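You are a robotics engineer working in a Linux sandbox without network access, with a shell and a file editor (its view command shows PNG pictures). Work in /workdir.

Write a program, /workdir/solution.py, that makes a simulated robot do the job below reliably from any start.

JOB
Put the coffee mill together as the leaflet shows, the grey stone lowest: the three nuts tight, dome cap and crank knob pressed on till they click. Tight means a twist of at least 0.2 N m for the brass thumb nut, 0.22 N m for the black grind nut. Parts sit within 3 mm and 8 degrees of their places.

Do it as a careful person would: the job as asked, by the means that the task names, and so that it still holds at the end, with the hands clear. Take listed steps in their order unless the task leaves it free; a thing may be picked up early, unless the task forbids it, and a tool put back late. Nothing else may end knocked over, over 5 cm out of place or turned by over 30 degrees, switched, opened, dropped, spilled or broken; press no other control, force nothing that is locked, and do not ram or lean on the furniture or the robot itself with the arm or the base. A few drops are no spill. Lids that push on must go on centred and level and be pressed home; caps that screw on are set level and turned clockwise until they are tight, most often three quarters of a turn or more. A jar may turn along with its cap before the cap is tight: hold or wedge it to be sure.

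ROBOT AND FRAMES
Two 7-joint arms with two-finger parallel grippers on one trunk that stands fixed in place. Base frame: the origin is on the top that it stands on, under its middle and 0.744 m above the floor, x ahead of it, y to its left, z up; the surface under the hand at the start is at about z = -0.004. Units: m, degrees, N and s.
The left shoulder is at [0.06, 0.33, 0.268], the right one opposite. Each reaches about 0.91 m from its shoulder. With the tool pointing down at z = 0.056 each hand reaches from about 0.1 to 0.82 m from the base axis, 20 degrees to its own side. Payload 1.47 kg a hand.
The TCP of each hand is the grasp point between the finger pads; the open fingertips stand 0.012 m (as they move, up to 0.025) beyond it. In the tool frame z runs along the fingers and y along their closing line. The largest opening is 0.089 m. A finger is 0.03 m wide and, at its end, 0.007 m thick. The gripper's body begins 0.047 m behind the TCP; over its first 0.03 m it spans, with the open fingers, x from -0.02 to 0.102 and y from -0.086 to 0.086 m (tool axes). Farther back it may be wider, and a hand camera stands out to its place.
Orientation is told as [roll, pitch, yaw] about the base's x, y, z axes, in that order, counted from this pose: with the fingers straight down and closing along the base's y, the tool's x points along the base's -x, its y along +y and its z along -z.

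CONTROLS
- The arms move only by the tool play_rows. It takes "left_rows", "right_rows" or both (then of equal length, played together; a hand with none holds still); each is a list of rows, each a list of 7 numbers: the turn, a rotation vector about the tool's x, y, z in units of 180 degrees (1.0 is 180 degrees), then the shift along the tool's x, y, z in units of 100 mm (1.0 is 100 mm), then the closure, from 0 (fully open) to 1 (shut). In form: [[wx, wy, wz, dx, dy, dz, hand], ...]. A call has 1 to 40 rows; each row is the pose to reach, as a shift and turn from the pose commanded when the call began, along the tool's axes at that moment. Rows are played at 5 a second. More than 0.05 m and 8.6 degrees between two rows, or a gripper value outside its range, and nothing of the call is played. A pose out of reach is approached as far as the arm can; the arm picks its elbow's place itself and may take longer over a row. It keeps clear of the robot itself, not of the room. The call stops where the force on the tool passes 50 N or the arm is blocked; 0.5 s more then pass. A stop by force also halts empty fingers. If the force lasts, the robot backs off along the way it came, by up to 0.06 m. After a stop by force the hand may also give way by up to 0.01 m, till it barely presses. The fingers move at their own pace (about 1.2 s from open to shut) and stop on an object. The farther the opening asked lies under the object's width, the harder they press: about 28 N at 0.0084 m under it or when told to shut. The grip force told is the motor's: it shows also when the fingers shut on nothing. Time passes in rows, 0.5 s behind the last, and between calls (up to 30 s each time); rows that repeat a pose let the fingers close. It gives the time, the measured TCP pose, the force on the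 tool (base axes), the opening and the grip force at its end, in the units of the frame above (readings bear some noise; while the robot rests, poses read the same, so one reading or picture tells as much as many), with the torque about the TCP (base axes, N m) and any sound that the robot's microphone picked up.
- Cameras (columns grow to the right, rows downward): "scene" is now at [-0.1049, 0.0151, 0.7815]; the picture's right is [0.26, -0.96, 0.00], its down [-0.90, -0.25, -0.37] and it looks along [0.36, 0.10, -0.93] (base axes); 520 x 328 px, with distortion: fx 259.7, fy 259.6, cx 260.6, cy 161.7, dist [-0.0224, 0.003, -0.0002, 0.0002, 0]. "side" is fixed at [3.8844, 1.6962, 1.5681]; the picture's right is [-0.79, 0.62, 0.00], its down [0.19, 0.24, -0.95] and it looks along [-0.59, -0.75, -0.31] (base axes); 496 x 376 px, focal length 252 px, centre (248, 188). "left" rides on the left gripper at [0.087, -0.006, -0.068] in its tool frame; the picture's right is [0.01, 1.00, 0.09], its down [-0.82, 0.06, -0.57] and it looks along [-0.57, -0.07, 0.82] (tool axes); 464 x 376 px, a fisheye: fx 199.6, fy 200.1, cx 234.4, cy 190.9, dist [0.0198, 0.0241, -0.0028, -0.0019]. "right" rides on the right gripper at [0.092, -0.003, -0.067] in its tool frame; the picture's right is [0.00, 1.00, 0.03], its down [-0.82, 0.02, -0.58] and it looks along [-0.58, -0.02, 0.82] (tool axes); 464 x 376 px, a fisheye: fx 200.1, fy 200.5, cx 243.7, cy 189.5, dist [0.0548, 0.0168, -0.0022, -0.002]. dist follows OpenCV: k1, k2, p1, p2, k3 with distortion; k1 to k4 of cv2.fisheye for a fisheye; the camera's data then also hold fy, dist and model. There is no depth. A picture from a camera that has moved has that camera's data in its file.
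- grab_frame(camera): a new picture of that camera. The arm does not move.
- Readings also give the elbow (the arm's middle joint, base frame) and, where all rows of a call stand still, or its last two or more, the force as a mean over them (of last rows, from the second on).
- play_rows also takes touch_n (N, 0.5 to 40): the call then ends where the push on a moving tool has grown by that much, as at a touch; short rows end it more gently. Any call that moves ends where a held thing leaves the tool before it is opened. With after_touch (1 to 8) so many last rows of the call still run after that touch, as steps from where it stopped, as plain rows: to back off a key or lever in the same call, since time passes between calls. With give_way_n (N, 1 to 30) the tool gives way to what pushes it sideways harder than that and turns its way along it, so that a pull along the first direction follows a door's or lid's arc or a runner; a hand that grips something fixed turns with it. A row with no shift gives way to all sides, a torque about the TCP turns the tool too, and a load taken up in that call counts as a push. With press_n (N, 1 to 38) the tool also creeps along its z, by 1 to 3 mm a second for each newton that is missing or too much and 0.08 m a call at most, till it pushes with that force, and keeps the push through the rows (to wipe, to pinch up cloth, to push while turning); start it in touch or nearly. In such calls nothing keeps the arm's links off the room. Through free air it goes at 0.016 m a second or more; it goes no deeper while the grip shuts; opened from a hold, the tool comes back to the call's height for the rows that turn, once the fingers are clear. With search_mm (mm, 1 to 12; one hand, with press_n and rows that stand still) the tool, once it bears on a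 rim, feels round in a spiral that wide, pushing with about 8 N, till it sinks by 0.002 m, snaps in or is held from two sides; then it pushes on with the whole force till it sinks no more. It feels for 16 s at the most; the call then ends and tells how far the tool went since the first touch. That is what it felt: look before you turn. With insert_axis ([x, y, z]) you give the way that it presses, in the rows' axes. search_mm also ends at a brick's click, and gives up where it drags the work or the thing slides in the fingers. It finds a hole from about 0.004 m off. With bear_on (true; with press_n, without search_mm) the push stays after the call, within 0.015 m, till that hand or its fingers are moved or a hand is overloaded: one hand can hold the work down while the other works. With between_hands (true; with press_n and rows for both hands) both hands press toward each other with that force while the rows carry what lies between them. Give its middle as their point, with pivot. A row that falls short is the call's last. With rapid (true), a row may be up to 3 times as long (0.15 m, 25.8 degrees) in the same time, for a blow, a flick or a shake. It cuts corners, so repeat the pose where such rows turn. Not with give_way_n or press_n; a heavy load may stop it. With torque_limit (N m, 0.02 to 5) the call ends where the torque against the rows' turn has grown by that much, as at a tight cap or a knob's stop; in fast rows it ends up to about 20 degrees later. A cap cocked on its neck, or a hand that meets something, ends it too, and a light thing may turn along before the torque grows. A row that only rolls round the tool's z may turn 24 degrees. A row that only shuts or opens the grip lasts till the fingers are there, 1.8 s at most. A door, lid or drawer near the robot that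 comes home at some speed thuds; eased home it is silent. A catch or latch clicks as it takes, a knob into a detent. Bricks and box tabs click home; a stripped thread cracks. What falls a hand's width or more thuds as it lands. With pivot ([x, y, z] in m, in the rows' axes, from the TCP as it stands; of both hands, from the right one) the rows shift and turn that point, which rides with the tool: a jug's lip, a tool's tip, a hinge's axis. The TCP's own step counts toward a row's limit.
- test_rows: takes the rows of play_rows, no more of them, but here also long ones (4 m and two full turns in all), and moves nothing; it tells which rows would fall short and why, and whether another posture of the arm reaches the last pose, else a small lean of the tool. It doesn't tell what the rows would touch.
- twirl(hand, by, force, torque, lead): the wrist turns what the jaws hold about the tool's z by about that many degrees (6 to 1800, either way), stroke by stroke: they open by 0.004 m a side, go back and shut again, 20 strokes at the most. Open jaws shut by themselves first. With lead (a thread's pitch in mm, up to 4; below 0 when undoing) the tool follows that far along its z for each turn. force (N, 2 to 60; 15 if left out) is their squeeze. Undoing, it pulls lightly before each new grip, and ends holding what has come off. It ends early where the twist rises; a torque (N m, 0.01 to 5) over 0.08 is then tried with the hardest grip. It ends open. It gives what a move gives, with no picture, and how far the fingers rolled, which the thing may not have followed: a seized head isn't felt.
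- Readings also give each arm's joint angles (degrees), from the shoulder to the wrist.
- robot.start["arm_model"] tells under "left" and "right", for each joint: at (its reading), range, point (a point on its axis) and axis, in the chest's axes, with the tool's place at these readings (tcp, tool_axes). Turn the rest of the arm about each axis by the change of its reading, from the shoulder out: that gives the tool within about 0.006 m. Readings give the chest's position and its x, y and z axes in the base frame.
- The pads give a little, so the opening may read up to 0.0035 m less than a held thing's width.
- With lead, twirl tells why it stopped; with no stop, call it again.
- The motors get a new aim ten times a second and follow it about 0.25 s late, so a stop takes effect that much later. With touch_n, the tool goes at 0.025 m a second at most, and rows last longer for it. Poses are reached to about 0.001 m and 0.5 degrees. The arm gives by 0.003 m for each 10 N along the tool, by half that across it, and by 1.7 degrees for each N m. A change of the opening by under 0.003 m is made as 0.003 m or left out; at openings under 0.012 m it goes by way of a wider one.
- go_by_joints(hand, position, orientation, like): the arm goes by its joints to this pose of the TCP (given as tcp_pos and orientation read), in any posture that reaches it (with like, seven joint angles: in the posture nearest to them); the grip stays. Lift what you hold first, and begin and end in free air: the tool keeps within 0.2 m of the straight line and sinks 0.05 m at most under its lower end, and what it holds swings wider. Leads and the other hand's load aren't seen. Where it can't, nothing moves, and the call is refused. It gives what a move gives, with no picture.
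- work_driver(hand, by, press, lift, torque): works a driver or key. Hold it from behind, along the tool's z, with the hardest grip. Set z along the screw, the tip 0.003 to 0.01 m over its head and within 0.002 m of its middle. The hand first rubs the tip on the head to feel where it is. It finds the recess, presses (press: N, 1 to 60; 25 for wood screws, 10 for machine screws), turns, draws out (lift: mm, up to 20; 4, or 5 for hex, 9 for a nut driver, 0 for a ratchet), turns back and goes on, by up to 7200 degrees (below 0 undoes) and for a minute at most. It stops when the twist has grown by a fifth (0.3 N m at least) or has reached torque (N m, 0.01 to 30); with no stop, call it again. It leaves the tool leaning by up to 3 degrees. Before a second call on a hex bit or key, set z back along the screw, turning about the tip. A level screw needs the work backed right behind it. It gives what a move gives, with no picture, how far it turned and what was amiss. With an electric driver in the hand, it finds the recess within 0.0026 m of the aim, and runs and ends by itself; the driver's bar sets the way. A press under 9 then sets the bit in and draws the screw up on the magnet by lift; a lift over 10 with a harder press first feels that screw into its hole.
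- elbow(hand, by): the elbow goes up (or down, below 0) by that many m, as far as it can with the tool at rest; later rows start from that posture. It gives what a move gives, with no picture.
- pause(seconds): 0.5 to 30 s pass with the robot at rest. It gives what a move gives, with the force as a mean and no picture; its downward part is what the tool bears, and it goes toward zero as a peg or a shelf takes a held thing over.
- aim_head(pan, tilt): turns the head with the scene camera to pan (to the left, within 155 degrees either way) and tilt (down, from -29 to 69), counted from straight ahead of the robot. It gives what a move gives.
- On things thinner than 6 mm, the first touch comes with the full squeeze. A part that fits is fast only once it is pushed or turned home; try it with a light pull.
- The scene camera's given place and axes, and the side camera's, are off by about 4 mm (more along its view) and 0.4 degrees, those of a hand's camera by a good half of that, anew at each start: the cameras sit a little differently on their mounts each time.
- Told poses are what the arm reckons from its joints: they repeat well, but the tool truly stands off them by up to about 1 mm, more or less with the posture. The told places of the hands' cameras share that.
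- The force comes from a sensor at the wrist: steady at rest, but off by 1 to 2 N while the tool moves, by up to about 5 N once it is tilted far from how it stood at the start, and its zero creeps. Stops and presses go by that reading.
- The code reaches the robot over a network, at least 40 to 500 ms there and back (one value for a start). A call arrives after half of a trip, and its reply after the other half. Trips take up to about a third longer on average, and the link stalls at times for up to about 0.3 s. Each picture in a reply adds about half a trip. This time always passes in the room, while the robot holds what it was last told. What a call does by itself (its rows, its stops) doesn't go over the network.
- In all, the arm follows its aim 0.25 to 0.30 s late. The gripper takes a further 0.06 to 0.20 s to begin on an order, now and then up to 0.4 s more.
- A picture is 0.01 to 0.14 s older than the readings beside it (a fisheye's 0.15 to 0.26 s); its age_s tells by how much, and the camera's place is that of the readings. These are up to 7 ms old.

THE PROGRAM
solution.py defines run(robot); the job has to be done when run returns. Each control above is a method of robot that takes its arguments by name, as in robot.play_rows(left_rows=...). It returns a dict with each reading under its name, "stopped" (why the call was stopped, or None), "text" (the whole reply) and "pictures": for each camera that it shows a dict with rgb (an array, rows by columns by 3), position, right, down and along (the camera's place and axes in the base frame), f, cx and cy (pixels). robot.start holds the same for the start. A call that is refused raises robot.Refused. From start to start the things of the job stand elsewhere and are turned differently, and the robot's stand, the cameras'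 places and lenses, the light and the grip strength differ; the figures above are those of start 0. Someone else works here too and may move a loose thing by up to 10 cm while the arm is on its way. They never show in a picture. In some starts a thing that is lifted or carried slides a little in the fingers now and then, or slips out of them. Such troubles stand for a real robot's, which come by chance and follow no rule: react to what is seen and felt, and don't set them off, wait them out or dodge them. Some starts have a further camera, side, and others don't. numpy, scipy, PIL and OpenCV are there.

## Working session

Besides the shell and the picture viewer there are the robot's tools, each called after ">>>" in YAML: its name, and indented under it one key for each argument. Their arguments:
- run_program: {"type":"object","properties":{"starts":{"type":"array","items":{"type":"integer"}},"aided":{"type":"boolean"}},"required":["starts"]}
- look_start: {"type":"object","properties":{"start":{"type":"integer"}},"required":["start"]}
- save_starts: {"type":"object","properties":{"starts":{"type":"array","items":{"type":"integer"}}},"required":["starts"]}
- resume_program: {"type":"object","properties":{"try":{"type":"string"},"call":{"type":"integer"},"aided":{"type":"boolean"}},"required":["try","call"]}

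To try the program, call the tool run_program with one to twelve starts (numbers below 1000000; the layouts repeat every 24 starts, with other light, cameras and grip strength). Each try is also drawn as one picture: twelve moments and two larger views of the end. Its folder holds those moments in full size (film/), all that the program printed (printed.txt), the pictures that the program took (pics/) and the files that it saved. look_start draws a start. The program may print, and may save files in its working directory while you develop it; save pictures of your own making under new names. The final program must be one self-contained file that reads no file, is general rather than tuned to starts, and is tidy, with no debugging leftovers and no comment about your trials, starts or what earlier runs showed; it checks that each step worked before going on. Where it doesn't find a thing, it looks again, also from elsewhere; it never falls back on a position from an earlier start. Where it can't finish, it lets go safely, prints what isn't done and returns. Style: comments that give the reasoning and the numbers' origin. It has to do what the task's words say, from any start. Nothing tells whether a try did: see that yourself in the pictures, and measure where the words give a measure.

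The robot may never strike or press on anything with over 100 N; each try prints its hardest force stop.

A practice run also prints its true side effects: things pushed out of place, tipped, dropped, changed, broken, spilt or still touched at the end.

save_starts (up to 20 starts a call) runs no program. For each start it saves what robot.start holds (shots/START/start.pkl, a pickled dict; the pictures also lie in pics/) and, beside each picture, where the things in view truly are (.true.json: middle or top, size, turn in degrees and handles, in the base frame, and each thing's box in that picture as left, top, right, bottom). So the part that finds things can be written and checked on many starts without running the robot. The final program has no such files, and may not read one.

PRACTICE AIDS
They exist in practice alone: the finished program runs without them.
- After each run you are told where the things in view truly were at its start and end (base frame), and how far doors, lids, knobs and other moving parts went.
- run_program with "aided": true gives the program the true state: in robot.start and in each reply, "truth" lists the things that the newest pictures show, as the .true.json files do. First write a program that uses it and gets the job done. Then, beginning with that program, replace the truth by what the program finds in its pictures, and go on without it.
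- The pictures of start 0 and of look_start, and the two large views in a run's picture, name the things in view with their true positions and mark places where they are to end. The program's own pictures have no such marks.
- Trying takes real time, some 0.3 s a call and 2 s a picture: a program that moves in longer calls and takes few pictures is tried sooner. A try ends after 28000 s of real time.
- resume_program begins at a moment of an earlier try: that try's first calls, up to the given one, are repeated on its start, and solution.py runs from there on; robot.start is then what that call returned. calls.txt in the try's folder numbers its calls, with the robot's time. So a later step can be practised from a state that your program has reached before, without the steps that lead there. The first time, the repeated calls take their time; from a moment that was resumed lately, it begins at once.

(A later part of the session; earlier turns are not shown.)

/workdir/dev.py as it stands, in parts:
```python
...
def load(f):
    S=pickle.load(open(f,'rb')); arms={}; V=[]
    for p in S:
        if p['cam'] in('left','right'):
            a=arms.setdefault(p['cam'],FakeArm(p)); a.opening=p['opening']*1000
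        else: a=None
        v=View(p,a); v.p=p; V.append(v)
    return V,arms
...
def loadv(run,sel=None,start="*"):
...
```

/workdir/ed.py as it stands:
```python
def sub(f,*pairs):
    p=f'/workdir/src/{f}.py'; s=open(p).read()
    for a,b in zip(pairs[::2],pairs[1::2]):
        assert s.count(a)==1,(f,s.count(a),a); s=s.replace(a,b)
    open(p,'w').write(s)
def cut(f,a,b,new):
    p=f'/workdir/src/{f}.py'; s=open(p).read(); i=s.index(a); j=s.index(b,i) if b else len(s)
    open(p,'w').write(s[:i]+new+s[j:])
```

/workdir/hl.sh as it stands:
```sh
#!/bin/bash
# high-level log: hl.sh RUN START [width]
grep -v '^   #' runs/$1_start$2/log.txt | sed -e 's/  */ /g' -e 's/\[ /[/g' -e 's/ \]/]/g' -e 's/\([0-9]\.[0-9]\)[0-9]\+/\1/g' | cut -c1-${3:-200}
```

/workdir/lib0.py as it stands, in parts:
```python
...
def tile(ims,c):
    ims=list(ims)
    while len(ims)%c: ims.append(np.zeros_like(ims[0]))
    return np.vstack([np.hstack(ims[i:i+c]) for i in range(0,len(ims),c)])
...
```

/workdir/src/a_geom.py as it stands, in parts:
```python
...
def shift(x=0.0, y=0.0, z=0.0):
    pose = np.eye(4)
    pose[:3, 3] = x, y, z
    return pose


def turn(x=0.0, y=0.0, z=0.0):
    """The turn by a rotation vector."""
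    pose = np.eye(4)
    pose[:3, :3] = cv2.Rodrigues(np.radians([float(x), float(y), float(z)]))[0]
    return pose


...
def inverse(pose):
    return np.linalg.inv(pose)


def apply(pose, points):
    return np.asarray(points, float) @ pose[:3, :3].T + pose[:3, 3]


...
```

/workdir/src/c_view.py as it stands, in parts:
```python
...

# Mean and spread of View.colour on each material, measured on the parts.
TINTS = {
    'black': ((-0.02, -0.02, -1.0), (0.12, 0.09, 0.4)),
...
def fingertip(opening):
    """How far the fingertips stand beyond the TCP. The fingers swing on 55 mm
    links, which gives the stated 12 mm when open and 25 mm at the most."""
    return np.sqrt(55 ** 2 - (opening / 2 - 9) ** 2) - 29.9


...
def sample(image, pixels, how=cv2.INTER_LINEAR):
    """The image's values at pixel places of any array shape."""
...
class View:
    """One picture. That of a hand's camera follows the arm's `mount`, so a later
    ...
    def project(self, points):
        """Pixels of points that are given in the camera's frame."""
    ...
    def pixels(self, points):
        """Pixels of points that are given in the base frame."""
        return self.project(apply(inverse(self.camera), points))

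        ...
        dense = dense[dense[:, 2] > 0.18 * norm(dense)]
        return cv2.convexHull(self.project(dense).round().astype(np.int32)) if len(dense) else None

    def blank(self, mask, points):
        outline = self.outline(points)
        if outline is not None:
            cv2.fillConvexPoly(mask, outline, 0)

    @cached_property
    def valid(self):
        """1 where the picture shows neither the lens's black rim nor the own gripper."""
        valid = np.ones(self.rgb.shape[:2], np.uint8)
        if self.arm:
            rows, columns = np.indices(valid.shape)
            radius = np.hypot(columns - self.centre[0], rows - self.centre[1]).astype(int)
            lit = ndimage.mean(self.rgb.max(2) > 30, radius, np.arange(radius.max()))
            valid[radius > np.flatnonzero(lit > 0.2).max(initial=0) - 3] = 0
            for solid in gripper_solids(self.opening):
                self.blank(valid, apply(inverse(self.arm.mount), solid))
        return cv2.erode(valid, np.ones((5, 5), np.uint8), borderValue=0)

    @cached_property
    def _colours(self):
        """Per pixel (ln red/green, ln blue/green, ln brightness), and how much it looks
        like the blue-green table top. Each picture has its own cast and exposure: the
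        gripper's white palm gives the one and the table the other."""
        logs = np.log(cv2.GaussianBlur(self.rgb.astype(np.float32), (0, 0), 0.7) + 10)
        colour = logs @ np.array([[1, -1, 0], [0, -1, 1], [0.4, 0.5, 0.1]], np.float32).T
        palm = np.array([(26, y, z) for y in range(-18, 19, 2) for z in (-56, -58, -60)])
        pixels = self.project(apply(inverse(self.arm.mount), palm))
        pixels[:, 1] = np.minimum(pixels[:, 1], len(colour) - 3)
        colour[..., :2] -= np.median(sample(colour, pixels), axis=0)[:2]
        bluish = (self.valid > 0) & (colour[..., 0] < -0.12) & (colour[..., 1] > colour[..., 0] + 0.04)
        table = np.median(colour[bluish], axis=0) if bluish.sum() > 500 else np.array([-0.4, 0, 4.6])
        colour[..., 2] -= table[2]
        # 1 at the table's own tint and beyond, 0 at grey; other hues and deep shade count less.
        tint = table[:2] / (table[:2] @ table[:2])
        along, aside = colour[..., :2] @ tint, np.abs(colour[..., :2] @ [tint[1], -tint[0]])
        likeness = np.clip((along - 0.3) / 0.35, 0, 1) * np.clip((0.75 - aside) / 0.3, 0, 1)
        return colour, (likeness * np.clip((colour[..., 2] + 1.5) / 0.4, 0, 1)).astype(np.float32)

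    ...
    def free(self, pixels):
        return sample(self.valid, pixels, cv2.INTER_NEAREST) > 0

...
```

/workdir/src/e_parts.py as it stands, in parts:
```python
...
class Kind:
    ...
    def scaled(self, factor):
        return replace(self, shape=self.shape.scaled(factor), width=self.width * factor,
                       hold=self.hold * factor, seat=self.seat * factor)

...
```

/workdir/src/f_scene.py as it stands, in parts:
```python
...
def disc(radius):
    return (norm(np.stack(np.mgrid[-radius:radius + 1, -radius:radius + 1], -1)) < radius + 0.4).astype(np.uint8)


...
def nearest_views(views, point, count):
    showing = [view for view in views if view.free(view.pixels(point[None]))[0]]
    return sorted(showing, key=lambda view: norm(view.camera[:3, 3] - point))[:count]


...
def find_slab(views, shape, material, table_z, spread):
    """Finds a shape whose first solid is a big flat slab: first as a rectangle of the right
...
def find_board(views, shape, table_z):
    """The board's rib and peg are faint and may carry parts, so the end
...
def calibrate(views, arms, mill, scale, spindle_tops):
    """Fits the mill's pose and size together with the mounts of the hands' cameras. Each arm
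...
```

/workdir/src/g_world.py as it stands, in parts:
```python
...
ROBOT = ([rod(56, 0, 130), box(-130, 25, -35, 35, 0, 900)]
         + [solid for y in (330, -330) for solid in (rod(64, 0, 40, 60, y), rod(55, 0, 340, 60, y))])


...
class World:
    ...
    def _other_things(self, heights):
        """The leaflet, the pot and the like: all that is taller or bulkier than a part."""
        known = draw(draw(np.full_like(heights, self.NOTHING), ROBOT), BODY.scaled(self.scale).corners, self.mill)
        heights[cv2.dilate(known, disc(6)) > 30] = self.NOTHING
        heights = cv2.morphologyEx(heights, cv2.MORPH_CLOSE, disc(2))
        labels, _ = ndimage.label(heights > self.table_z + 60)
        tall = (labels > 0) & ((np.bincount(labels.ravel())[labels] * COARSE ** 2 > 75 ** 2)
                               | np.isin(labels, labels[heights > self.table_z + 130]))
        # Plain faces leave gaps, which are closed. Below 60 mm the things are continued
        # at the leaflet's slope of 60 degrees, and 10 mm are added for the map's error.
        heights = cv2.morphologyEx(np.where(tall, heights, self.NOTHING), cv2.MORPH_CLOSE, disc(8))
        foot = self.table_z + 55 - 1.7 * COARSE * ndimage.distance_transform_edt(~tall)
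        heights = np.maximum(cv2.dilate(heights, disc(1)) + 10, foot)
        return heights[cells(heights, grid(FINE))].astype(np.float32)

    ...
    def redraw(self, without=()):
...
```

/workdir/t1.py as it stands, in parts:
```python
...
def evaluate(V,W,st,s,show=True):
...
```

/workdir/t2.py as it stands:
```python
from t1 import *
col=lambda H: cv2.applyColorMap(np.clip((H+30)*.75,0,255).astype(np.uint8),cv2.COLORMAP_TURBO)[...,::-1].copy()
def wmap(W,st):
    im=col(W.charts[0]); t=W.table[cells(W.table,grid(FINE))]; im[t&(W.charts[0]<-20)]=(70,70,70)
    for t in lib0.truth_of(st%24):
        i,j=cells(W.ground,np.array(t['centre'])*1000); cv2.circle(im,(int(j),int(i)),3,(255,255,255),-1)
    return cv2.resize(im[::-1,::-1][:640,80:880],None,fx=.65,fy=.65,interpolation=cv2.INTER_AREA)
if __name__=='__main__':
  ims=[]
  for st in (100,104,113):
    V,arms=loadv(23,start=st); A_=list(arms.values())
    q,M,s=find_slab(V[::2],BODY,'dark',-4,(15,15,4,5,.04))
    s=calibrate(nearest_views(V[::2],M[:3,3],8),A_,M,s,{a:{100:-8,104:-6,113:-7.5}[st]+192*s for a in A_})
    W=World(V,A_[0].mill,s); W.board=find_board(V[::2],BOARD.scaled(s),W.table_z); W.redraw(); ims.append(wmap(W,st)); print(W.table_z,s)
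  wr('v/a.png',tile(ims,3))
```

View /workdir/v/a.png

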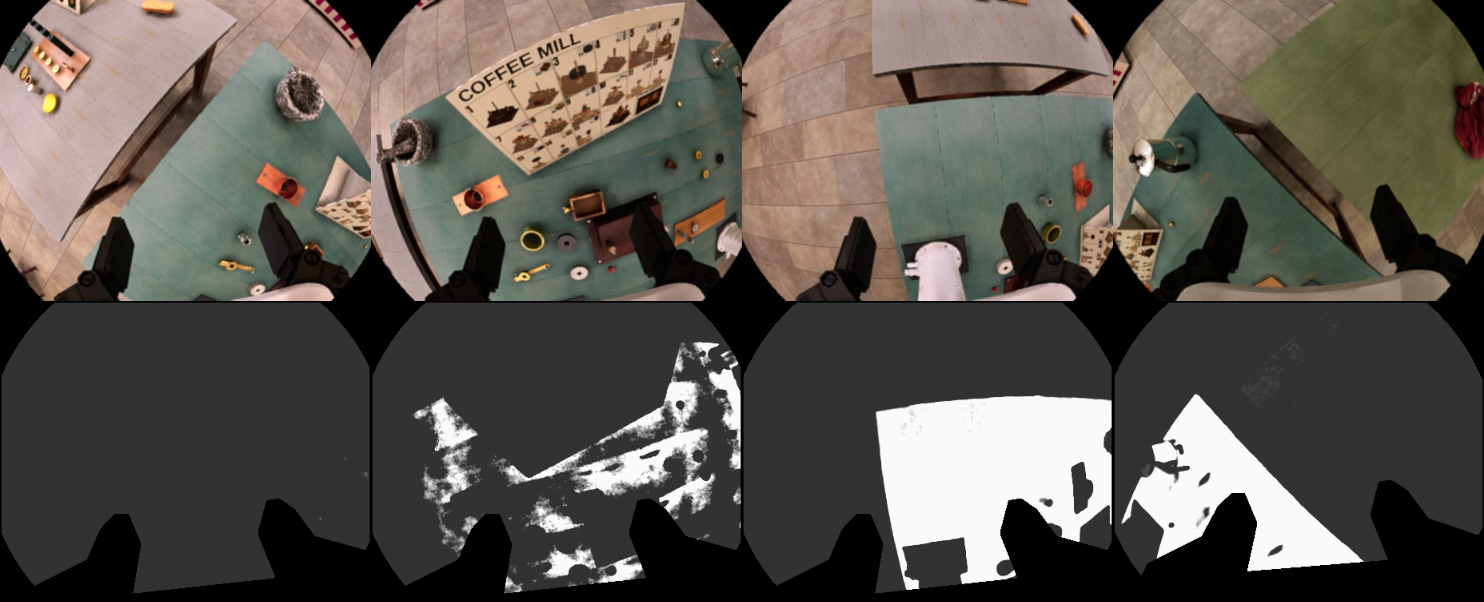

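```bash
cd /workdir && cat > t5.py <<'E'
from t2 import *
ims=[]
for i in range(24):
    s=pickle.load(open(f'shots/{i}/start.pkl','rb'))
    for n in('left','right'):
        p=s['pictures'][n]; r,pi,y=s[n+'_orientation']; T=shift(*np.array(s[n+'_tcp_pos'])*1000)@turn(z=y)@turn(y=pi)@turn(x=r)@turn(y=180)
        a=A(); a.opening=88.8; a.told_mount=inverse(T)@View(p).told; a.mount=a.told_mount; v=View(p,a)
        im=v.rgb.copy()
        for q in v.project(apply(inverse(a.mount),[(26,y,z) for y in (-18,0,18) for z in(-56,-60)])): cv2.circle(im,(int(q[0]),min(int(q[1]),373)),2,(255,0,0),-1)
        ims.append(cv2.resize(im[300:,60:420],None,fx=.66,fy=.66,interpolation=cv2.INTER_AREA))
wr('v/a.png',tile(ims,6))
E
python t5.py
```

```text
(no output)
```

View /workdir/v/a.png

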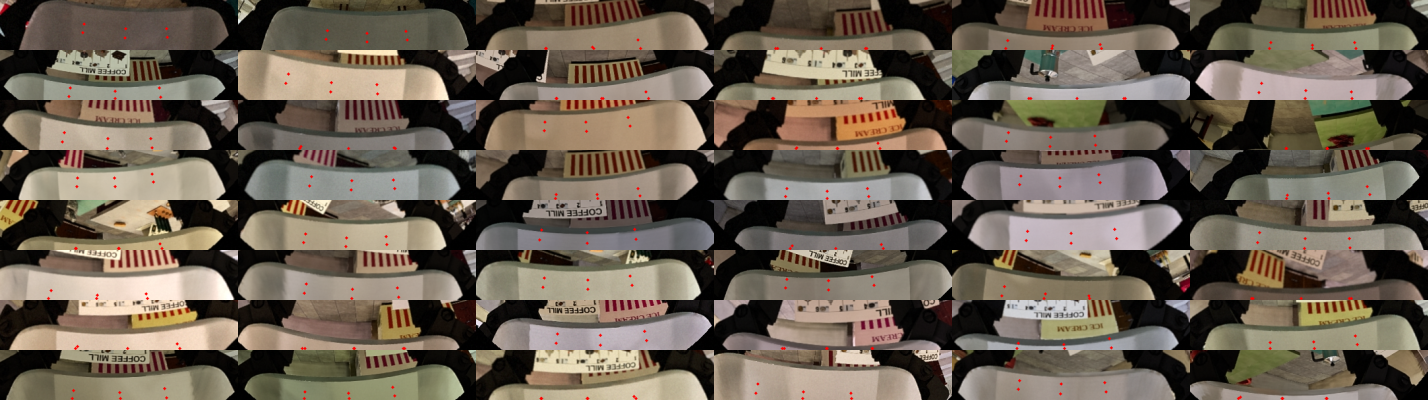

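```bash
cd /workdir && cat > t5.py <<'E'
from t2 import *
R=[]
def meas(v):
    a=v.arm
    logs = np.log(cv2.GaussianBlur(v.rgb.astype(np.float32), (0, 0), 0.7) + 10)
    c = logs @ np.array([[1, -1, 0], [0, -1, 1], [0.4, 0.5, 0.1]], np.float32).T
    px=v.project(apply(inverse(a.mount),[(26,y,z) for y in range(-18,19,2) for z in(-56,-58,-60)])); over=np.median(px[:,1])-373; px[:,1]=np.minimum(px[:,1],373)
    palm=np.median(sample(c,px),0)
    P=np.stack(np.meshgrid(np.arange(0,600,10),np.arange(-600,600,10),-4.),-1).reshape(-1,3); q=v.pixels(P); q=q[v.free(q)]
    t=sample(c,q); t=t[t[:,0]<np.percentile(t[:,0],50)] if len(q)>200 else np.full((1,3),np.nan)
    w=v.opening/2; f=[(15,s*(w+y),fingertip(v.opening)-z) for s in(1,-1) for y in (5,7,9) for z in range(14,40,2)]
    fc=sample(cv2.GaussianBlur(v.rgb.astype(np.float32),(0,0),1.5),v.project(apply(inverse(a.mount),f))); fc=np.median(fc,0)
    return np.r_[over,palm[:2],np.median(t,0)[:2],np.log(fc[[0,2]]/fc[1]),fc[1]]
for i in range(24):
    s=pickle.load(open(f'shots/{i}/start.pkl','rb'))
    for n in('left','right'):
        p=s['pictures'][n]; r,pi,y=s[n+'_orientation']; T=shift(*np.array(s[n+'_tcp_pos'])*1000)@turn(z=y)@turn(y=pi)@turn(x=r)@turn(y=180)
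        a=A(); a.opening=88.8; a.told_mount=inverse(T)@View(p).told; a.mount=a.told_mount; R.append(meas(View(p,a)))
R=np.array(R); print(np.sort(R[:,0]).round()); G=R[(R[:,0]<10)&~np.isnan(R[:,3])]
def st(n,x): print(n,x.mean(0),x.std(0).round(3).tolist(),x.min(0),x.max(0))
st('palm',G[:,1:3]); st('table raw',G[:,3:5]); st('table-palm',G[:,3:5]-G[:,1:3]); st('finger-palm',G[:,5:7]-G[:,1:3]); print(G[:,7].min(),G[:,7].max())
for run,s in ((23,100),(23,104),(23,113),(25,109)):
    V,_=loadv(run,range(32),s)
    for k in (0,16):
        G=np.array([meas(v) for v in V[k:k+16:2]]); print(s,k,G[0,0].round(),'palm',G[:,1:3].mean(0),G[:,1:3].std(0),'t-p',np.nanmean(G[:,3:5]-G[:,1:3],0),np.nanstd(G[:,3:5]-G[:,1:3],0),'f-p',(G[:,5:7]-G[:,1:3]).mean(0),(G[:,5:7]-G[:,1:3]).std(0),'t raw sd',np.nanstd(G[:,3:5],0))
E
python t5.py
```

```text
[-33. -25. -25. -23. -22. -21. -20. -19. -17. -17. -17. -15. -13. -11. -10.  -8.  -8.  -7.  -6.  -6.  -5.  -4.  -4.  -3.  -2.  -2.  -1.  -1.   0.   1.   3.   3.   4.
   6.   6.   7.   7.   8.  10.  12.  12.  13.  16.  17.  20.  20.  21.  21.]
palm [ 0.06 -0.1 ] [0.055, 0.084] [-0.03 -0.28] [0.24 0.05]
table raw [-0.28 -0.12] [0.091, 0.11] [-0.44 -0.3 ] [-0.01  0.13]
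table-palm [-0.34 -0.02] [0.062, 0.069] [-0.45 -0.19] [-0.24  0.09]
finger-palm [ 0.07 -0.16] [0.1, 0.121] [-0.16 -0.62] [0.38 0.01]
2.8281407356262207 54.35585021972656
100 0 -21.0 palm [ 0.12 -0.08] [0.03 0.04] t-p [-0.3  -0.06] [0.02 0.04] f-p [ 0.24 -0.22] [0.05 0.06] t raw sd [0.01 0.  ]
100 16 20.0 palm [ 0.13 -0.16] [0.02 0.06] t-p [-0.28 -0.  ] [0.02 0.06] f-p [ 0.24 -0.22] [0.06 0.05] t raw sd [0.01 0.01]
104 0 7.0 palm [ 0.12 -0.14] [0.03 0.03] t-p [-0.26  0.03] [0.03 0.03] f-p [ 0.1  -0.31] [0.09 0.05] t raw sd [0.04 0.01]
104 16 -25.0 palm [ 0.05 -0.19] [0.01 0.03] t-p [-0.26  0.03] [0.02 0.03] f-p [ 0.15 -0.45] [0.12 0.11] t raw sd [0.01 0.  ]
113 0 -18.0 palm [ 0.07 -0.14] [0.02 0.02] t-p [-0.28  0.08] [0.01 0.01] f-p [ 0.12 -0.14] [0.08 0.12] t raw sd [0.01 0.01]
113 16 -28.0 palm [ 0.03 -0.15] [0.03 0.03] t-p [-0.28  0.08] [0.02 0.02] f-p [ 0.04 -0.1 ] [0.06 0.12] t raw sd [0.01 0.01]
109 0 37.0 palm [ 0.03 -0.07] [0.11 0.03] t-p [-0.18 -0.03] [0.11 0.03] f-p [ 0.24 -0.16] [0.13 0.05] t raw sd [0.01 0.  ]
109 16 15.0 palm [ 0.11 -0.1 ] [0.02 0.04] t-p [-0.3  -0.05] [0.03 0.03] f-p [ 0.07 -0.27] [0.15 0.1 ] t raw sd [0.01 0.01]
```

```bash
cd /workdir && cat t1.py && python - <<'E'
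from ed import *
cut('c_view',"    @cached_property\n    def _colours","        # 1 at the table's own",'''    @cached_property
    def _colours(self):
        """Per pixel (ln red/green, ln blue/green, ln brightness), and how much it looks like
        the table top. Each picture has its own cast and exposure; the table gives both."""
        logs = np.log(cv2.GaussianBlur(self.rgb.astype(np.float32), (0, 0), 0.7) + 10)
        colour = logs @ np.array([[1, -1, 0], [0, -1, 1], [0.4, 0.5, 0.1]], np.float32).T
        # Of all that lies between the arms' far reaches, the table is the bluest green.
        line = np.tan(np.linspace(-1, 1, 60))
        rays = np.stack(np.meshgrid(line, line, 1.0), axis=-1).reshape(-1, 3) @ self.told[:3, :3].T
        ground = self.told[:3, 3] + rays * self.told[2, 3] / np.maximum(-rays[:, 2:], 0.01)
        pixels = self.pixels(ground[(np.abs(ground[:, :2] - [300, 0]) < [400, 800]).all(1)])
        seen = np.r_[sample(colour, pixels[self.free(pixels)]), [[*TABLE_TINT, 4.6]]]
        seen = seen[seen[:, 2] > np.percentile(seen[:, 2], 70) - 0.8]
        blueness = 0.4 * seen[:, 1] - seen[:, 0]
        table = np.median(seen[blueness >= np.percentile(blueness, 90) - 0.12], axis=0)
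        colour += np.float32([*TABLE_TINT, 0] - table)
''')
sub('c_view',"tint = table[:2] / (table[:2] @ table[:2])","tint = TABLE_TINT / (TABLE_TINT @ TABLE_TINT)","# Mean and spread of View.colour on each material, measured on the parts.\n","# View.colour of the table, and its mean and spread on each material, measured against the white gripper.\nTABLE_TINT = np.array([-0.28, 0.0])\n")
E
```

```text
from dev import *
from h_find import *
import sys
def evaluate(V,W,st,s,show=True):
    T=[t for t in lib0.truth_of(st%24) if t['name'] in NAMES]
    W.loose=[Part(k.scaled(s)) for k in KINDS]; W.redraw(); out=[]
    for p in sorted(W.loose,key=lambda p:-np.prod(np.ptp(p.kind.shape.points,axis=0)[:2])):
        q,p.pose=search(V,W,p.kind)
        if p.pose is None: out.append(p.kind.name+' NONE'); continue
        tp=[Part(p.kind,true_pose(t,p.kind)) for t in T if NAMES[t['name']]==p.kind.name]
        d=lambda pose:min(norm(Part(p.kind,pose).middle-t.middle) for t in tp)
        t=min(tp,key=lambda t:norm(t.middle-p.middle)); rival=max([r[0] for r in L.results if r[1] is not None and d(r[1])>12]+[0])
        dy=wrap(azimuth(p.pose[:3,1])-azimuth(t.pose[:3,1]),(p.kind.period or 1e-3) if lean_of(t.pose)<20 else 360)
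        bad=d(p.pose)>5 or abs(lean_of(p.pose)-lean_of(t.pose))>10 or (abs(dy)>10 and p.kind.period!=90)
        out.append(f"{p.kind.name[:6]} {q*100:.0f}/{rival*100:.0f}"+(f" BAD(d{d(p.pose):.0f} l{lean_of(p.pose):.0f} y{dy:.0f})" if bad else ''))
    print(st,', '.join(out))
if __name__=='__main__':
  for st in (100,104,113):
    V,arms=loadv(23,start=st); t0=time.time(); A_=list(arms.values())
    q,M,s=find_slab(V[::2],BODY,'dark',-4,(15,15,4,5,.04)); s=calibrate(nearest_views(V[::2],M[:3,3],8),A_,M,s,{}); 
    z=[t for t in lib0.truth_of(st%24) if t['name']=='copper hopper'][0]['foot_top_z'][0]*1000
    s=calibrate(nearest_views(V[::2],M[:3,3],8),A_,M,s,{a:{100:-8,104:-6,113:-7.5}[st]+192*s for a in A_})
    W=World(V,A_[0].mill,s); W.board=find_board(V[::2],BOARD.scaled(s),W.table_z); print(time.time()-t0)
    evaluate(V[::2],W,st,s); print(time.time()-t0)
```

```bash
cd /workdir && python - <<'E'
from ed import *
sub('g_world',"""         + [solid for y in (330, -330) for solid in (rod(64, 0, 40, 60, y), rod(55, 0, 340, 60, y))])
""","""         + [solid + [60, y, 0] for y in (330, -330)
            for solid in (box(-90, 77, -62, 62, 0, 1), rod(64, 0, 40), rod(55, 0, 340))])
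""","""        heights = cv2.morphologyEx(heights, cv2.MORPH_CLOSE, disc(2))
""","""        heights[cv2.dilate(known, disc(30)) - 200 > heights] = self.NOTHING
        heights = cv2.morphologyEx(heights, cv2.MORPH_CLOSE, disc(2))
""")
sub('g_world',"""        heights[cv2.dilate(known, disc(30)) - 200 > heights] = self.NOTHING
""","""        heights[cv2.dilate(known, disc(25)) > 300] = self.NOTHING  # the arm moves between its two pictures
""")
s=open('t1.py').read()
s=s[:s.index("if __name__")]+'''def scene(run,st):
    import gzip,os
    V,arms=loadv(run,range(32),start=st); V=V[:32]; A_=list(arms.values()); f=f'runs/{run:03d}_start{st}/state0.pkl'
    q,M,s=find_slab(V[::2],BODY,'dark',-4,(15,15,4,5,.04))
    if os.path.exists(f):
        w,X,_=pickle.load(gzip.open(f)); M,s=w.mill,w.scale
        for a,x in zip(A_,X): a.mount,a.mill=x
    else: s=calibrate(nearest_views(V[::2],M[:3,3],8),A_,M,s,{a:{100:-8,104:-6,113:-7.5}[st]+192*s for a in A_}); M=A_[0].mill
    W=World(V,M,s); W.board=find_board(V[::2],BOARD.scaled(s),W.table_z); W.redraw(); return V,W
if __name__=='__main__':
  for a in sys.argv[1:]:
    run,st=map(int,a.split(':')); t0=time.time(); V,W=scene(run,st); t1=time.time()
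    evaluate(V[::2],W,st,W.scale); print(round(t1-t0),round(time.time()-t1))
'''
open('t1.py','w').write(s)
E
(timeout 550 python t1.py 23:100 23:104 > /tmp/o1 2>&1 &  timeout 550 python t1.py 23:113 25:109 > /tmp/o2 2>&1; wait; cat /tmp/o1 /tmp/o2 | grep -v ^board)
```

```text
slab [0.35 0.64 0.07 0.14 0.05 0.15]
calibrate [ 0.26 -0.45  0.   -0.06  0.  ] [-0.25  0.87  5.56  0.16  0.16  0.26  0.35  0.11  0.    0.03  0.03 -0.05] [ 3.14 -1.36  2.99 -0.07  0.02 -0.46 -0.35 -0.11  0.   -0.03 -0.07  0.05] [0.45 0.51 5.   0.08 0.   0.38 0.38 0.19 0.06 0.04 0.02 0.45 0.5  0.6  0.06 0.05 0.08]
slab [0.7  0.71 0.33 0.42 0.44 0.35]
100 hopper 79/0, drawer 61/0, crank 63/10, casing 64/0, grey s 59/0, white  81/0, grind  63/0, knob 35/14, thumb  84/0, thumb  37/30 BAD(d5 l0 y95), washer 87/0, worm 37/22, spacer 73/0, cap 63/0, sleeve 31/22
7 39
slab [0.69 0.32 0.07 0.07 0.31 0.23]
calibrate [ 0.33 -0.15  0.    0.05  0.  ] [-0.29 -0.22  2.14 -0.05 -0.28  0.12  0.82 -0.15  0.   -0.08 -0.1  -0.03] [-1.93 -1.75  2.34 -0.42  0.33 -0.08 -0.81  0.15  0.    0.15  0.09  0.03] [0.46 0.45 5.   0.08 0.   0.34 0.28 0.15 0.04 0.03 0.02 0.45 0.45 0.6  0.05 0.04 0.08]
slab [0.71 0.69 0.33 0.39 0.27 0.26]
104 hopper 37/15 BAD(d7 l0 y0), drawer 63/0, crank 70/22, casing 56/0, grey s 59/0, white  65/21, grind  69/0, knob 40/13, thumb  79/0, thumb  71/0, washer 82/0, worm 52/16, spacer 70/0, cap 61/0, sleeve 44/17
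7 52
slab [0.28 0.57 0.06 0.09 0.06 0.08]
calibrate [-1.77 -5.16  0.    0.22 -0.01] [-3.33  3.8   2.21 -0.15 -0.04 -0.14 -0.28  0.44  0.    0.27  0.08  0.05] [-2.97  1.    7.66  0.08 -0.08 -0.15  0.26 -0.52  0.   -0.06  0.19 -0.05] [0.46 0.49 5.   0.08 0.   0.3  0.35 0.13 0.05 0.03 0.02 0.46 0.48 0.6  0.06 0.04 0.08]
slab [0.69 0.68 0.32 0.4  0.13 0.17]
113 hopper 67/24, drawer 63/0, crank 71/9, casing 61/0, grey s 61/0, white  77/0, grind  55/0, knob 34/21, thumb  88/0, thumb  85/0, washer 84/0, worm 58/0, spacer 65/0, cap 59/0, sleeve 49/14
7 41
slab [0.26 0.52 0.06 0.03 0.16 0.16]
slab [0.73 0.74 0.33 0.41 0.35 0.28]
109 hopper 70/22, drawer 62/0, crank 65/8, casing 64/0, grey s 55/0, white  75/0, grind  66/0, knob 35/15, thumb  83/0, thumb  85/0, washer 80/0, worm 46/24, spacer 61/0, cap 55/0, sleeve 34/20
7 47
```

>>> run_program:
  starts: [109,104]
  aided: true

```text
start 109: the program ran to its end; ended at 1226 s after 717 calls; force stops 0; side effects: none; picture: runs/026_start109/film.png
truly, at the start (base frame, m): grounds drawer middle [0.449, 0.181, 0.012], turned 174.0 degrees; grey bed stone middle [0.362, 0.251, 0.004], turned 77.0 degrees; white runner stone middle [0.251, 0.25, 0.004], turned -66.0 degrees; square drive sleeve middle [0.242, -0.075, 0.042], turned 142.0 degrees; stone casing middle [0.406, 0.327, 0.014], turned -112.0 degrees; copper hopper middle [0.548, 0.433, 0.014], turned -83.0 degrees; feed worm middle [0.379, 0.443, 0.02], turned 173.0 degrees; mill crank middle [0.291, 0.379, 0.006], turned -77.0 degrees; thrust washer middle [0.224, -0.138, 0.013], turned -83.0 degrees; red spacer middle [0.219, 0.16, 0.002], turned -18.0 degrees; brass thumb nut middle [0.38, -0.213, 0.003], turned 147.0 degrees;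 brass thumb nut middle [0.448, -0.195, 0.003], turned 64.0 degrees; black grind nut middle [0.398, -0.304, 0.002], turned -38.0 degrees; dome cap middle [0.609, -0.18, 0.004], turned -12.0 degrees; crank knob middle [0.46, -0.083, 0.009], turned -127.0 degrees; parts board middle [0.219, -0.184, 0.009], turned -96.0 degrees
truly, at the end (base frame, m): grounds drawer middle [0.326, 0.086, 0.02], turned -93.0 degrees; white runner stone middle [0.348, 0.084, 0.079], turned 175.0 degrees; square drive sleeve middle [0.348, 0.085, 0.11], turned 175.0 degrees; stone casing middle [0.348, 0.085, 0.073], turned -172.0 degrees; copper hopper middle [0.348, 0.085, 0.109], turned 87.0 degrees; feed worm middle [0.369, 0.481, 0.006], turned -166.0 degrees; mill crank middle [0.291, 0.379, 0.006], turned -77.0 degrees; thrust washer middle [0.224, -0.138, 0.013], turned -83.0 degrees; red spacer middle [0.219, 0.16, 0.002], turned -18.0 degrees; brass thumb nut middle [0.351, 0.153, 0.102], turned -82.0 degrees; brass thumb nut middle [0.345, 0.017, 0.102], turned 87.0 degrees; black grind nut middle [0.398, -0.304, 0.002], turned -38.0 degrees; dome cap middle [0.609, -0.18, 0.004], turned -12.0 degrees; crank knob middle [0.46, -0.083, 0.009], turned -127.0 degrees
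Stopped at the worm: it lies otherwise. Not done: worm, crank, washer, spacer, grind nut, cap, knob.

start 104: the program ran to its end; ended at 643 s after 436 calls; force stops 0; side effects: none; picture: runs/026_start104/film.png
truly, at the start (base frame, m): grounds drawer middle [0.304, -0.179, 0.011], turned -142.0 degrees; grey bed stone middle [0.175, -0.21, 0.002], turned 42.0 degrees; white runner stone middle [0.079, -0.236, 0.002], turned -150.0 degrees; square drive sleeve middle [0.551, -0.061, 0.043], turned 44.0 degrees; stone casing middle [0.115, 0.027, 0.013], turned -84.0 degrees; copper hopper middle [0.192, 0.169, 0.013], turned 59.0 degrees; feed worm middle [0.201, 0.006, 0.019], turned 14.0 degrees; mill crank middle [0.625, 0.077, 0.005], turned -12.0 degrees; thrust washer middle [0.615, -0.075, 0.012], turned -19.0 degrees; red spacer middle [0.569, 0.008, 0.0], turned 6.0 degrees; brass thumb nut middle [0.519, -0.014, 0.002], turned 122.0 degrees; brass thumb nut middle [0.628, 0.188, 0.002], turned 168.0 degrees; black grind nut middle [0.42, 0.176, 0.001], turned -174.0 degrees; dome cap middle [0.585, 0.14, 0.002], turned 45.0 degrees; crank knob middle [0.873, -0.011, 0.007], turned 15.0 degrees; leaflet middle [0.466, 0.322, 0.127], turned 3.0 degrees
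truly, at the end (base frame, m): grounds drawer middle [0.326, 0.119, 0.011], turned 0.0 degrees; grey bed stone middle [0.175, -0.21, 0.002], turned 42.0 degrees; white runner stone middle [0.079, -0.236, 0.002], turned -150.0 degrees; square drive sleeve middle [0.551, -0.061, 0.043], turned 44.0 degrees; stone casing middle [0.115, 0.027, 0.013], turned -84.0 degrees; copper hopper middle [0.192, 0.169, 0.013], turned 59.0 degrees; feed worm middle [0.201, 0.006, 0.019], turned 14.0 degrees; mill crank middle [0.625, 0.077, 0.005], turned -12.0 degrees; thrust washer middle [0.615, -0.075, 0.012], turned -19.0 degrees; red spacer middle [0.569, 0.008, 0.0], turned 6.0 degrees; brass thumb nut middle [0.519, -0.014, 0.002], turned 122.0 degrees; brass thumb nut middle [0.628, 0.188, 0.002], turned 168.0 degrees; black grind nut middle [0.42, 0.176, 0.001], turned -174.0 degrees; dome cap middle [0.585, 0.14, 0.002], turned 45.0 degrees; crank knob middle [0.873, -0.011, 0.007], turned 15.0 degrees
Stopped at the drawer: it does not go into its slot. Not done: drawer, grey stone, sleeve, white stone, casing, hopper, thumb nut, thumb nut, worm, crank, washer, spacer, grind nut, cap, knob.
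```

```bash
cd /workdir && sed -i 's/\\(\[0-9\]\\.\[0-9\]\\)\[0-9\]\\+/\\([0-9]\\.[0-9][0-9]\\)[0-9]\\+/' hl.sh && ./hl.sh 026 109 200 | grep -v '^seen\|^slab\|^calib\|^guess' | head -110
```

```text
board 0.74 [np.float32(32.06), np.float32(6.19)]
close knob 0.41 [459. -84. 8.] err[-0.88 -0.83 -0.98] yaw -179 lean 78/78
close worm 0.59 [378. 443. 20.] err[-0.87 0.36 -0.44] yaw -1 lean 0/0
close sleeve 0.38 [242. -75. 42.] err[0.35 0.4 0.03] yaw -0 lean 0/0
STATE call 214 mounted 0 t315.6 r265 cpu44
PLAN drawer left mount 1.8 [-18.54 412.88 29.23 103.42 -0.] [-55.75 289.42 38.22 -126.84 -0.]
close drawer 0.68 [448. 169. 12.] err[0.07 -1.87 0.07] yaw 0 lean 0/0
final drawer 0.59 [448. 169. 12.] err[0.15 -2.02 0.07] yaw 0 lean 0/0
gripped drawer w-0.3
inhand drawer 0.38 [0.42 0.33 2.78 0.12] 0.46 [-0. 1.3 1.62 0.09] 0.54
arrived drawer w-0.6 err[-0.72 -0.44 -0.08] yaw -0 lean 3/3 | was err[-1.19 -0.42 -1.29] yaw -0 lean 0/3
drawer short -0.12
STATE call 244 mounted 1 t369.7 r307 cpu46
PLAN grey stone left mount 2.7 [-12.74 310. 24.55 102.75 33.] [-41.37 387. 84.47 -36.22 33.]
close grey stone 0.63 [362. 249. 4.] err[0.42 -1.61 -0.42] yaw -2 lean 0/0
final grey stone 0.25 [362. 249. 4.] err[0.46 -1.75 -0.42] yaw -2 lean 0/0
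gripped grey stone w-0.7
inhand grey stone 0.17 [-0.37 -0.13 0.1 0.04] 0.18 [-0.45 -0.05 0.08 0.05] 0.18
arrived grey stone w-0.7 err[-1.47 -0.14 1.46] yaw -2 lean 0/0 | was err[-1.12 -0.14 1.59] yaw -2 lean 0/0
gap grey stone 3 [-0.3 1.99 0.1]
seated grey stone w-0.7
STATE call 269 mounted 2 t416.6 r345 cpu47
PLAN sleeve left mount 0.3 [-65.74 443.79 85.51 27.31 -0.] [-40.37 378.05 153.42 37.78 0.]
close sleeve 0.36 [241. -75. 42.] err[-0.83 0.12 0.03] yaw 8 lean 0/0
TROUBLE pick sleeve Moved('it lies otherwise')
PLAN sleeve left mount 0.1 [-65.89 443.57 85.51 36.11 0.] [-40.37 378.05 153.42 37.78 -0.]
close sleeve 0.37 [241. -75. 42.] err[-0.91 -0.13 0.03] yaw 3 lean 0/0
final sleeve 0.39 [241. -75. 42.] err[-1.14 0.24 0.03] yaw 2 lean 0/0
gripped sleeve w0.7
inhand sleeve 0.35 [0.09 0.12 1. 0.96] 0.36 [-1.29 1.34 1.63 0.42] 0.45
arrived sleeve w0.7 err[-0.49 0.59 0.48] yaw 0 lean 1/1 | was err[-1. 0.59 0.36] yaw -1 lean 0/1
gap sleeve 3 [-1.52 -0.15 -0.43]
seated sleeve w0.7
STATE call 300 mounted 3 t464.6 r395 cpu47
PLAN white stone left mount 1.4 [-19.87 209.3 24.55 77. 33.] [-41. 388.41 100.45 -21.59 33.]
close white stone 0.77 [250. 249. 4.] err[-0.59 -1.25 -0.42] yaw 2 lean 0/0
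final white stone 0.33 [250. 249. 4.] err[-0.83 -1.38 -0.42] yaw 2 lean 0/0
gripped white stone w-0.7
inhand white stone 0.37 [0.01 -0.49 -0.4 0.1] 0.38 [0.14 -0.63 -0.38 0.17] 0.38
arrived white stone w-0.7 err[-1.13 -0.32 1.11] yaw 3 lean 0/0 | was err[-1.1 -0.32 1.58] yaw 2 lean 0/0
gap white stone 3 [0.21 0.56 14.84]
gap white stone 3 [0.21 0.56 0.14]
seated white stone w-0.7
STATE call 326 mounted 4 t510.6 r450 cpu48
PLAN casing left mount 0.2 [-2.28 352.32 33.6 -57.72 33.] [-42.11 380.33 93.52 -77.89 33.]
close casing 0.53 [406. 328. 14.] err[-0.09 0.51 -0.43] yaw 112 lean 0/0
final casing 0.44 [406. 328. 14.] err[-0.31 0.81 -0.43] yaw 112 lean 0/0
gripped casing w-0.8
inhand casing 0.27 [0.34 -0.84 0.67 -0.] 0.3 [0.63 -1.12 0.77 -0.] 0.3
arrived casing w-0.8 err[-0.67 -0.04 -0.69] yaw 111 lean 1/0 | was err[-1.09 -0.04 0.15] yaw 111 lean 0/0
gap casing 3 [0.32 0.03 0.39]
seated casing w-0.8
STATE call 349 mounted 5 t545.4 r484 cpu48
PLAN hopper left mount 1.1 [13.19 500.86 42.71 83.4 33.] [-41.76 385.39 138.59 -50.83 33.]
close hopper 0.48 [548. 431. 14.] err[-0.03 -1.71 -0.43] yaw -1 lean 0/0
final hopper 0.41 [548. 431. 14.] err[0.38 -1.82 -0.43] yaw -1 lean 0/0
gripped hopper w-1.6
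inhand hopper 0.43 [0.57 -0.77 0.24 -0.11] 0.45 [0.59 -0.79 0.25 -0.11] 0.45
arrived hopper w-1.6 err[-0.03 0.14 -0.38] yaw 0 lean 0/0 | was err[-0.66 0.14 0.42] yaw 0 lean 0/0
gap hopper 3 [0.33 0.48 0.3]
seated hopper w-1.6
STATE call 372 mounted 6 t585.6 r524 cpu50
PLAN thumb nut right mount 0.3 [19.93 340.82 25.58 -94.93 -0.] [58.92 563.89 123.95 16.08 -0.]
close thumb nut 0.76 [380. -212. 3.] err[0.19 0.79 0.08] yaw -147 lean 0/0
final thumb nut 0.73 [380. -212. 3.] err[0.1 1.44 0.08] yaw -147 lean 0/0
gripped thumb nut w0.2
inhand thumb nut 0.33 [0. 0. 0. 0.] 0.33 [-2.08 2.22 -1.06 -0.] 0.37
arrived thumb nut w0.2 err[-1.35 0.48 -0.58] yaw -143 lean 0/1 | was err[-1.35 0.48 -0.58] yaw -143 lean 0/1
gap thumb nut 3 [-0.39 -2.57 -0.17]
seated thumb nut w-0.8
twists [0.18 0.23 0.28 0.29 0.34]
STATE call 464 mounted 7 t744.0 r684 cpu51
PLAN thumb nut right mount 0.0 [19.1 411.53 25.58 10.9 -0.] [50.63 449.21 123.95 9.37 -0.]
close thumb nut 0.64 [447. -195. 3.] err[-0.67 -0.44 0.08] yaw -64 lean 0/0
final thumb nut 0.66 [447. -196. 3.] err[-1.11 -0.59 0.08] yaw -64 lean 0/0
gripped thumb nut w-0.5
inhand thumb nut 0.26 [0. 0. 0. 0.] 0.26 [0.5 -0.86 0.45 0.] 0.27
arrived thumb nut w-0.5 err[-1.35 0.49 0.72] yaw -63 lean 0/0 | was err[-1.35 0.49 0.72] yaw -63 lean 0/0
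gap thumb nut 3 [-0.4 -1.96 -1.47]
seated thumb nut w-1.8
twists [0.35]
STATE call 551 mounted 8 t898.7 r843 cpu52
PLAN worm left mount 0.4 [19.61 337.72 61.61 17.41 0.] [-40.37 378.05 153.5 82.78 -0.]
close worm 0.63 [378. 443. 20.] err[-1.09 -0.13 -0.44] yaw -0 lean 0/0
final worm 0.49 [378. 443. 20.] err[-1.12 -0.23 -0.44] yaw -0 lean 0/0
gripped worm w-0.4
TROUBLE pick worm Trouble('stopped in row 4 (left hand): the held thing left the tool; the commanded pose is now the measured one')
close worm 0.54 [369. 481. 6.] err[-0.07 0.23 0.18] yaw 1 lean 90/90
 test left [-60.71 593.13 50.92 75.71 -55.] 20 left hand would fall short: row 19, 20 (row 19: the arm would meet the other arm; short by 0.01 m and 1.0 degrees; no clear posture reaches the last pose
PLAN worm left [265.84 34.04] 2.5 [31.11 351.3 26.72 73.96 35.] [-56.88 593.97 50.92 -78.12 -55.]
close worm 0.35 [370. 481. 6.] err[1.15 -0.49 0.18] yaw 1 lean 90/90
TROUBLE pick worm Moved('it lies otherwise')
 test left [-60.71 593.13 50.92 75.71 -55.] 21 left hand would fall short: row 20, 21 (row 20: the arm would meet the other arm; short by 0.01 m and 2.0 degrees; no clear posture reaches the last pose
PLAN worm left [265.84 34.04] 3.3 [20.69 340.45 26.72 -95.26 35.] [-56.88 593.97 50.92 -78.12 -55.]
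close worm 0.22 [370. 482. 6.] err[1.11 1.24 0.18] yaw 1 lean 90/90
TROUBLE pick worm Moved('it lies otherwise')
 test left [-60.71 593.13 50.92 75.71 -55.] 19 left hand would fall short: row 18, 19 (row 18: the arm would meet the other arm; short by 0.01 m and 2.0 degrees; no clear posture reaches the last pose
PLAN worm left [265.84 34.04] 3.1 [31.15 352.78 26.72 74.02 35.] [-56.88 593.97 50.92 -78.12 -55.]
close worm 0.38 [369. 480. 6.] err[0.19 -0.98 0.18] yaw -2 lean 90/90
TROUBLE pick worm Moved('it lies otherwise')
PLAN worm right [-224.19 67.93] 6.7 [67.8 837.58 23.76 34.09 -55.] [61.42 729.46 54.84 103.58 35.]
close worm 0.55 [368. 481. 6.] err[-1.13 0.42 0.18] yaw 3 lean 90/90
TROUBLE pick worm Moved('it lies otherwise')
 test left [-60.71 593.13 50.92 75.71 -55.] 29 left hand would fall short: row 28, 29 (row 28: the arm would meet the other arm; short by 0.01 m and 1.0 degrees; no clear posture reaches the last pose
PLAN worm left [265.84 34.04] 2.3 [31.27 349.49 26.72 75.7 35.] [-56.88 593.97 50.92 -78.12 -55.]
close worm 0.31 [369. 480. 6.] err[-0.36 -0.69 0.18] yaw -2 lean 90/90
TROUBLE pick worm Moved('it lies otherwise')
PLAN worm right [-224.19 67.93] 6.7 [67.85 837.58 23.76 33.85 -55.] [61.42 729.46 54.84 103.58 35.]
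close worm 0.58 [368. 481. 6.] err[-1.41 0.36 0.18] yaw 2 lean 90/90
TROUBLE pick worm Moved('it lies otherwise')
```

```bash
cd /workdir && ./hl.sh 026 104 250 | grep -v '^seen\|^guess' | head -40
```

```text
slab [0.68 0.33 0.07 0.06 0.29 0.22]
calibrate [1.46 -0.11 0. 0.09 0.] [-1.37 -1.46 1.94 -0.19 -0.11 0.09 -0.41 -0.25 0. 0.02 0.03 0.01] [-0.92 -1.42 2.02 -0.16 0.38 -0.02 0.43 0.24 0. 0.14 -0.02 -0.01] [0.42 0.42 5. 0.07 0. 0.05 0.07 0.05 0.01 0.01 0.01 0.42 0.42 0.6 0.01 0.01 0.07]
slab [0.71 0.7 0.32 0.39 0.3 0.25]
board 0.71 [np.float32(5.01), np.float32(61.10)]
close hopper 0.79 [191. 169. 12.] err[-0.53 -0.01 -0.53] yaw 0 lean 0/0
close casing 0.85 [115. 27. 12.] err[-0.41 -0.07 -0.53] yaw 84 lean 0/0
close knob 0.00 None 
close knob 0.00 None 
close sleeve 0.53 [551. -61. 42.] err[-0.3 -0.48 -0.94] yaw -2 lean 0/0
STATE call 214 mounted 0 t311.2 r283 cpu59
PLAN drawer right mount 0.6 [35.54 285.85 27.46 -87.14 0.] [30.45 392.87 36.77 63.63 -0.]
close drawer 0.50 [311. -187. 11.] err[0.18 0.3 -0.09] yaw 1 lean 0/0
final drawer 0.42 [310. -187. 11.] err[-0.08 0.57 -0.09] yaw 0 lean 0/0
gripped drawer w-0.5
inhand drawer 0.62 [-0.08 -0.25 0.16 -0.35] 0.58 [-0.07 -0.25 0.16 -0.35] 0.58
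arrived drawer w-0.5 err[-0.46 0.84 -0.39] yaw -0 lean 0/0 | was err[-0.38 0.91 -0.09] yaw 0 lean 0/0
TROUBLE put drawer Trouble('it does not go into its slot')
inhand drawer 0.59 [-0.02 -0.07 0.13 -0.03] 0.6 [-0.02 -0.07 0.13 -0.03] 0.6
arrived drawer w-0.5 err[-0.41 -0.07 0.03] yaw 0 lean 0/0 | was err[-0.39 -0.06 0.14] yaw 0 lean 0/0
PLAN drawer right mount 0.1 [58.3 506.24 27.46 31.7 0.] [30.45 392.87 36.77 63.63 0.]
close drawer 0.58 [327. 130. 11.] err[0.63 -0.02 -0.09] yaw 1 lean 0/0
final drawer 0.56 [327. 130. 11.] err[0.71 -0.11 -0.09] yaw 1 lean 0/0
gripped drawer w-0.5
inhand drawer 0.59 [0.29 -0.35 -0.01 0.11] 0.58 [0.29 -0.34 -0.01 0.11] 0.58
arrived drawer w-0.5 err[-0.48 0.95 0.5] yaw -0 lean 0/0 | was err[-0.77 0.92 0.84] yaw -0 lean 0/0
TROUBLE put drawer Trouble('it does not go into its slot')
inhand drawer 0.54 [-0.03 -0.05 0.06 -0.1] 0.54 [-0.03 -0.05 0.06 -0.1] 0.54
arrived drawer w-0.5 err[-0.25 0.04 0.26] yaw 0 lean 0/0 | was err[-0.22 0.06 0.33] yaw 0 lean 0/0
PLAN drawer right mount 0.1 [58.3 506.24 27.46 31.7 0.] [30.45 392.87 36.77 63.63 0.]
close drawer 0.56 [326. 130. 11.] err[0.48 -0.1 -0.09] yaw 0 lean 0/0
final drawer 0.58 [326. 130. 11.] err[0.45 -0.26 -0.09] yaw 0 lean 0/0
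gripped drawer w-0.5
inhand drawer 0.62 [-0.01 -0.3 -0.07 0.04] 0.6 [-0.01 -0.3 -0.07 0.04] 0.6
arrived drawer w-0.5 err[-0.02 0.34 0.69] yaw -0 lean 0/0 | was err[-0.01 0.33 0.96] yaw -0 lean 0/0
TROUBLE put drawer Trouble('it does not go into its slot')
inhand drawer 0.56 [-0.04 -0.09 0.06 -0.06] 0.59 [-0.04 -0.09 0.06 -0.06] 0.59
arrived drawer w-0.5 err[0.07 -0.08 0.02] yaw -0 lean 0/0 | was err[0.12 -0.07 0.12] yaw -0 lean 0/0
PLAN drawer right mount 0.1 [58.3 506.24 27.46 31.7 0.] [30.45 392.87 36.77 63.63 0.]
close drawer 0.58 [326. 131. 11.] err[0.3 0.27 -0.09] yaw 0 lean 0/0
final drawer 0.58 [326. 130. 11.] err[0.13 -0.01 -0.09] yaw 0 lean 0/0
```

```bash
cd /workdir && cat > lg.sh <<'E'
#!/bin/bash
# lg.sh RUN START FROM TO [width]: calls FROM..TO
awk -v a=$3 -v b=$4 '/^   #/{n=substr($1,2)+0} n>=a&&n<=b' runs/$1_start$2/log.txt | sed -e 's/ j\[[^]]*\]//' -e "s/{'\(l\|r\)[a-z]*_rows': /{\1/" -e 's/  */ /g' -e 's/: the force on the tool changed by as much.*got//' -e 's/ r[0-9]* play_rows//' -e 's/\[ /[/g' -e 's/ \]/]/g' -e "s/ r[0-9]* go_by_joints {[^}]*}/ GBJ/" -e "s/'//g" -e 's/; the commanded pose is now the measured one//' -e 's/ (\(left\|right\) hand)//'| cut -c1-${5:-230}
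E
./lg.sh 026 104 224 240
```

```text
 #224 t337.5 {r11, touch_n: 5} p[292.4 -163.8 27.6] o[-0.1 -0.1 128.4] w78.5 g0.0 F[0.1 -0.1 0.1] T[0.02 0.01 -0.01] 
 #226 view 51 right pick drawer
final drawer 0.42 [310. -187. 11.] err[-0.08 0.57 -0.09] yaw 0 lean 0/0
 #227 t340.7 {r1} p[292.4 -163.8 27.9] o[-0.1 -0.1 128.4] w58.1 g27.8 F[-0.1 -0.2 -0.1] T[0.05 -0.03 -0.02] 
gripped drawer w-0.5
 #228 t342.2 {r4} p[292.1 -163.8 57.7] o[-0.1 -0.1 128.4] w58.1 g26.8 F[0. 0.1 -0.7] T[0. 0.01 -0.01] 
 #229 t343.3 {r2} p[292.5 -163.7 88.] o[-0.1 -0.1 128.4] w58.1 g27.5 F[0. 0. -0.5] T[0.03 -0.01 -0.01] 
 #230 t347.7 {r19} p[399.4 -130.6 152.7] o[0.1 -0.1 -85.9] w58.1 g27.2 F[0.1 0.2 -0.3] T[-0.02 0. 0.] 
 #231 t349.2 {r4} p[399.3 -130.7 61.7] o[0.2 -0.1 -86.] w58.1 g26.6 F[0.2 0.1 -0.5] T[-0.01 0.01 0.] 
 #232 t350.1 GBJ p[399.2 -130.8 62.1] o[0.1 -0.1 -86.] w58.1 g27.4 F[0. 0.1 -0.5] T[-0.01 -0.02 0.] 
 #234 view 52 right put drawer
inhand drawer 0.62 [-0.08 -0.25 0.16 -0.35] 0.58 [-0.07 -0.25 0.16 -0.35] 0.58
arrived drawer w-0.5 err[-0.46 0.84 -0.39] yaw -0 lean 0/0 | was err[-0.38 0.91 -0.09] yaw 0 lean 0/0
 #235 t352.2 {r1} p[399.6 -130.6 51.6] o[0.1 -0.2 -85.5] w58.1 g27.1 F[0.2 0.2 -0.7] T[-0.02 0.01 0.] 
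 #236 t354.5 {r8, touch_n: 3} p[399.3 -130.5 36.1] o[0.1 -0.1 -85.5] w58.1 g26.9 F[0.1 0.5 0.5] T[-0.04 0. -0.02] stopped in row 8
 #237 t355.5 {r2} p[398.8 -130.6 37.5] o[0.1 -0.2 -85.5] w58.1 g26.8 F[0.2 0. -0.4] T[-0.01 0.02 0.] 
 #238 t357.4 {r12, touch_n: 8} p[397.8 -112. 37.] o[0. 0. -85.5] w58.1 g27.3 F[-0.3 -0.8 -0.2] T[0.07 -0.03 0.05] stopped in row 6
 #239 t358.4 {r2} p[398.8 -130.1 36.6] o[-0.1 0. -85.6] w58.1 g27.6 F[0.1 0.1 -0.4] T[-0.02 0. -0.01] 
TROUBLE put drawer Trouble(it does not go into its slot)
 #240 t361.5 {r12, touch_n: 12} p[398.9 -130.4 92.3] o[0. 0. -85.6] w58.1 g27.2 F[0. 0.1 -0.5] T[-0.02 -0.02 0.01] 
```

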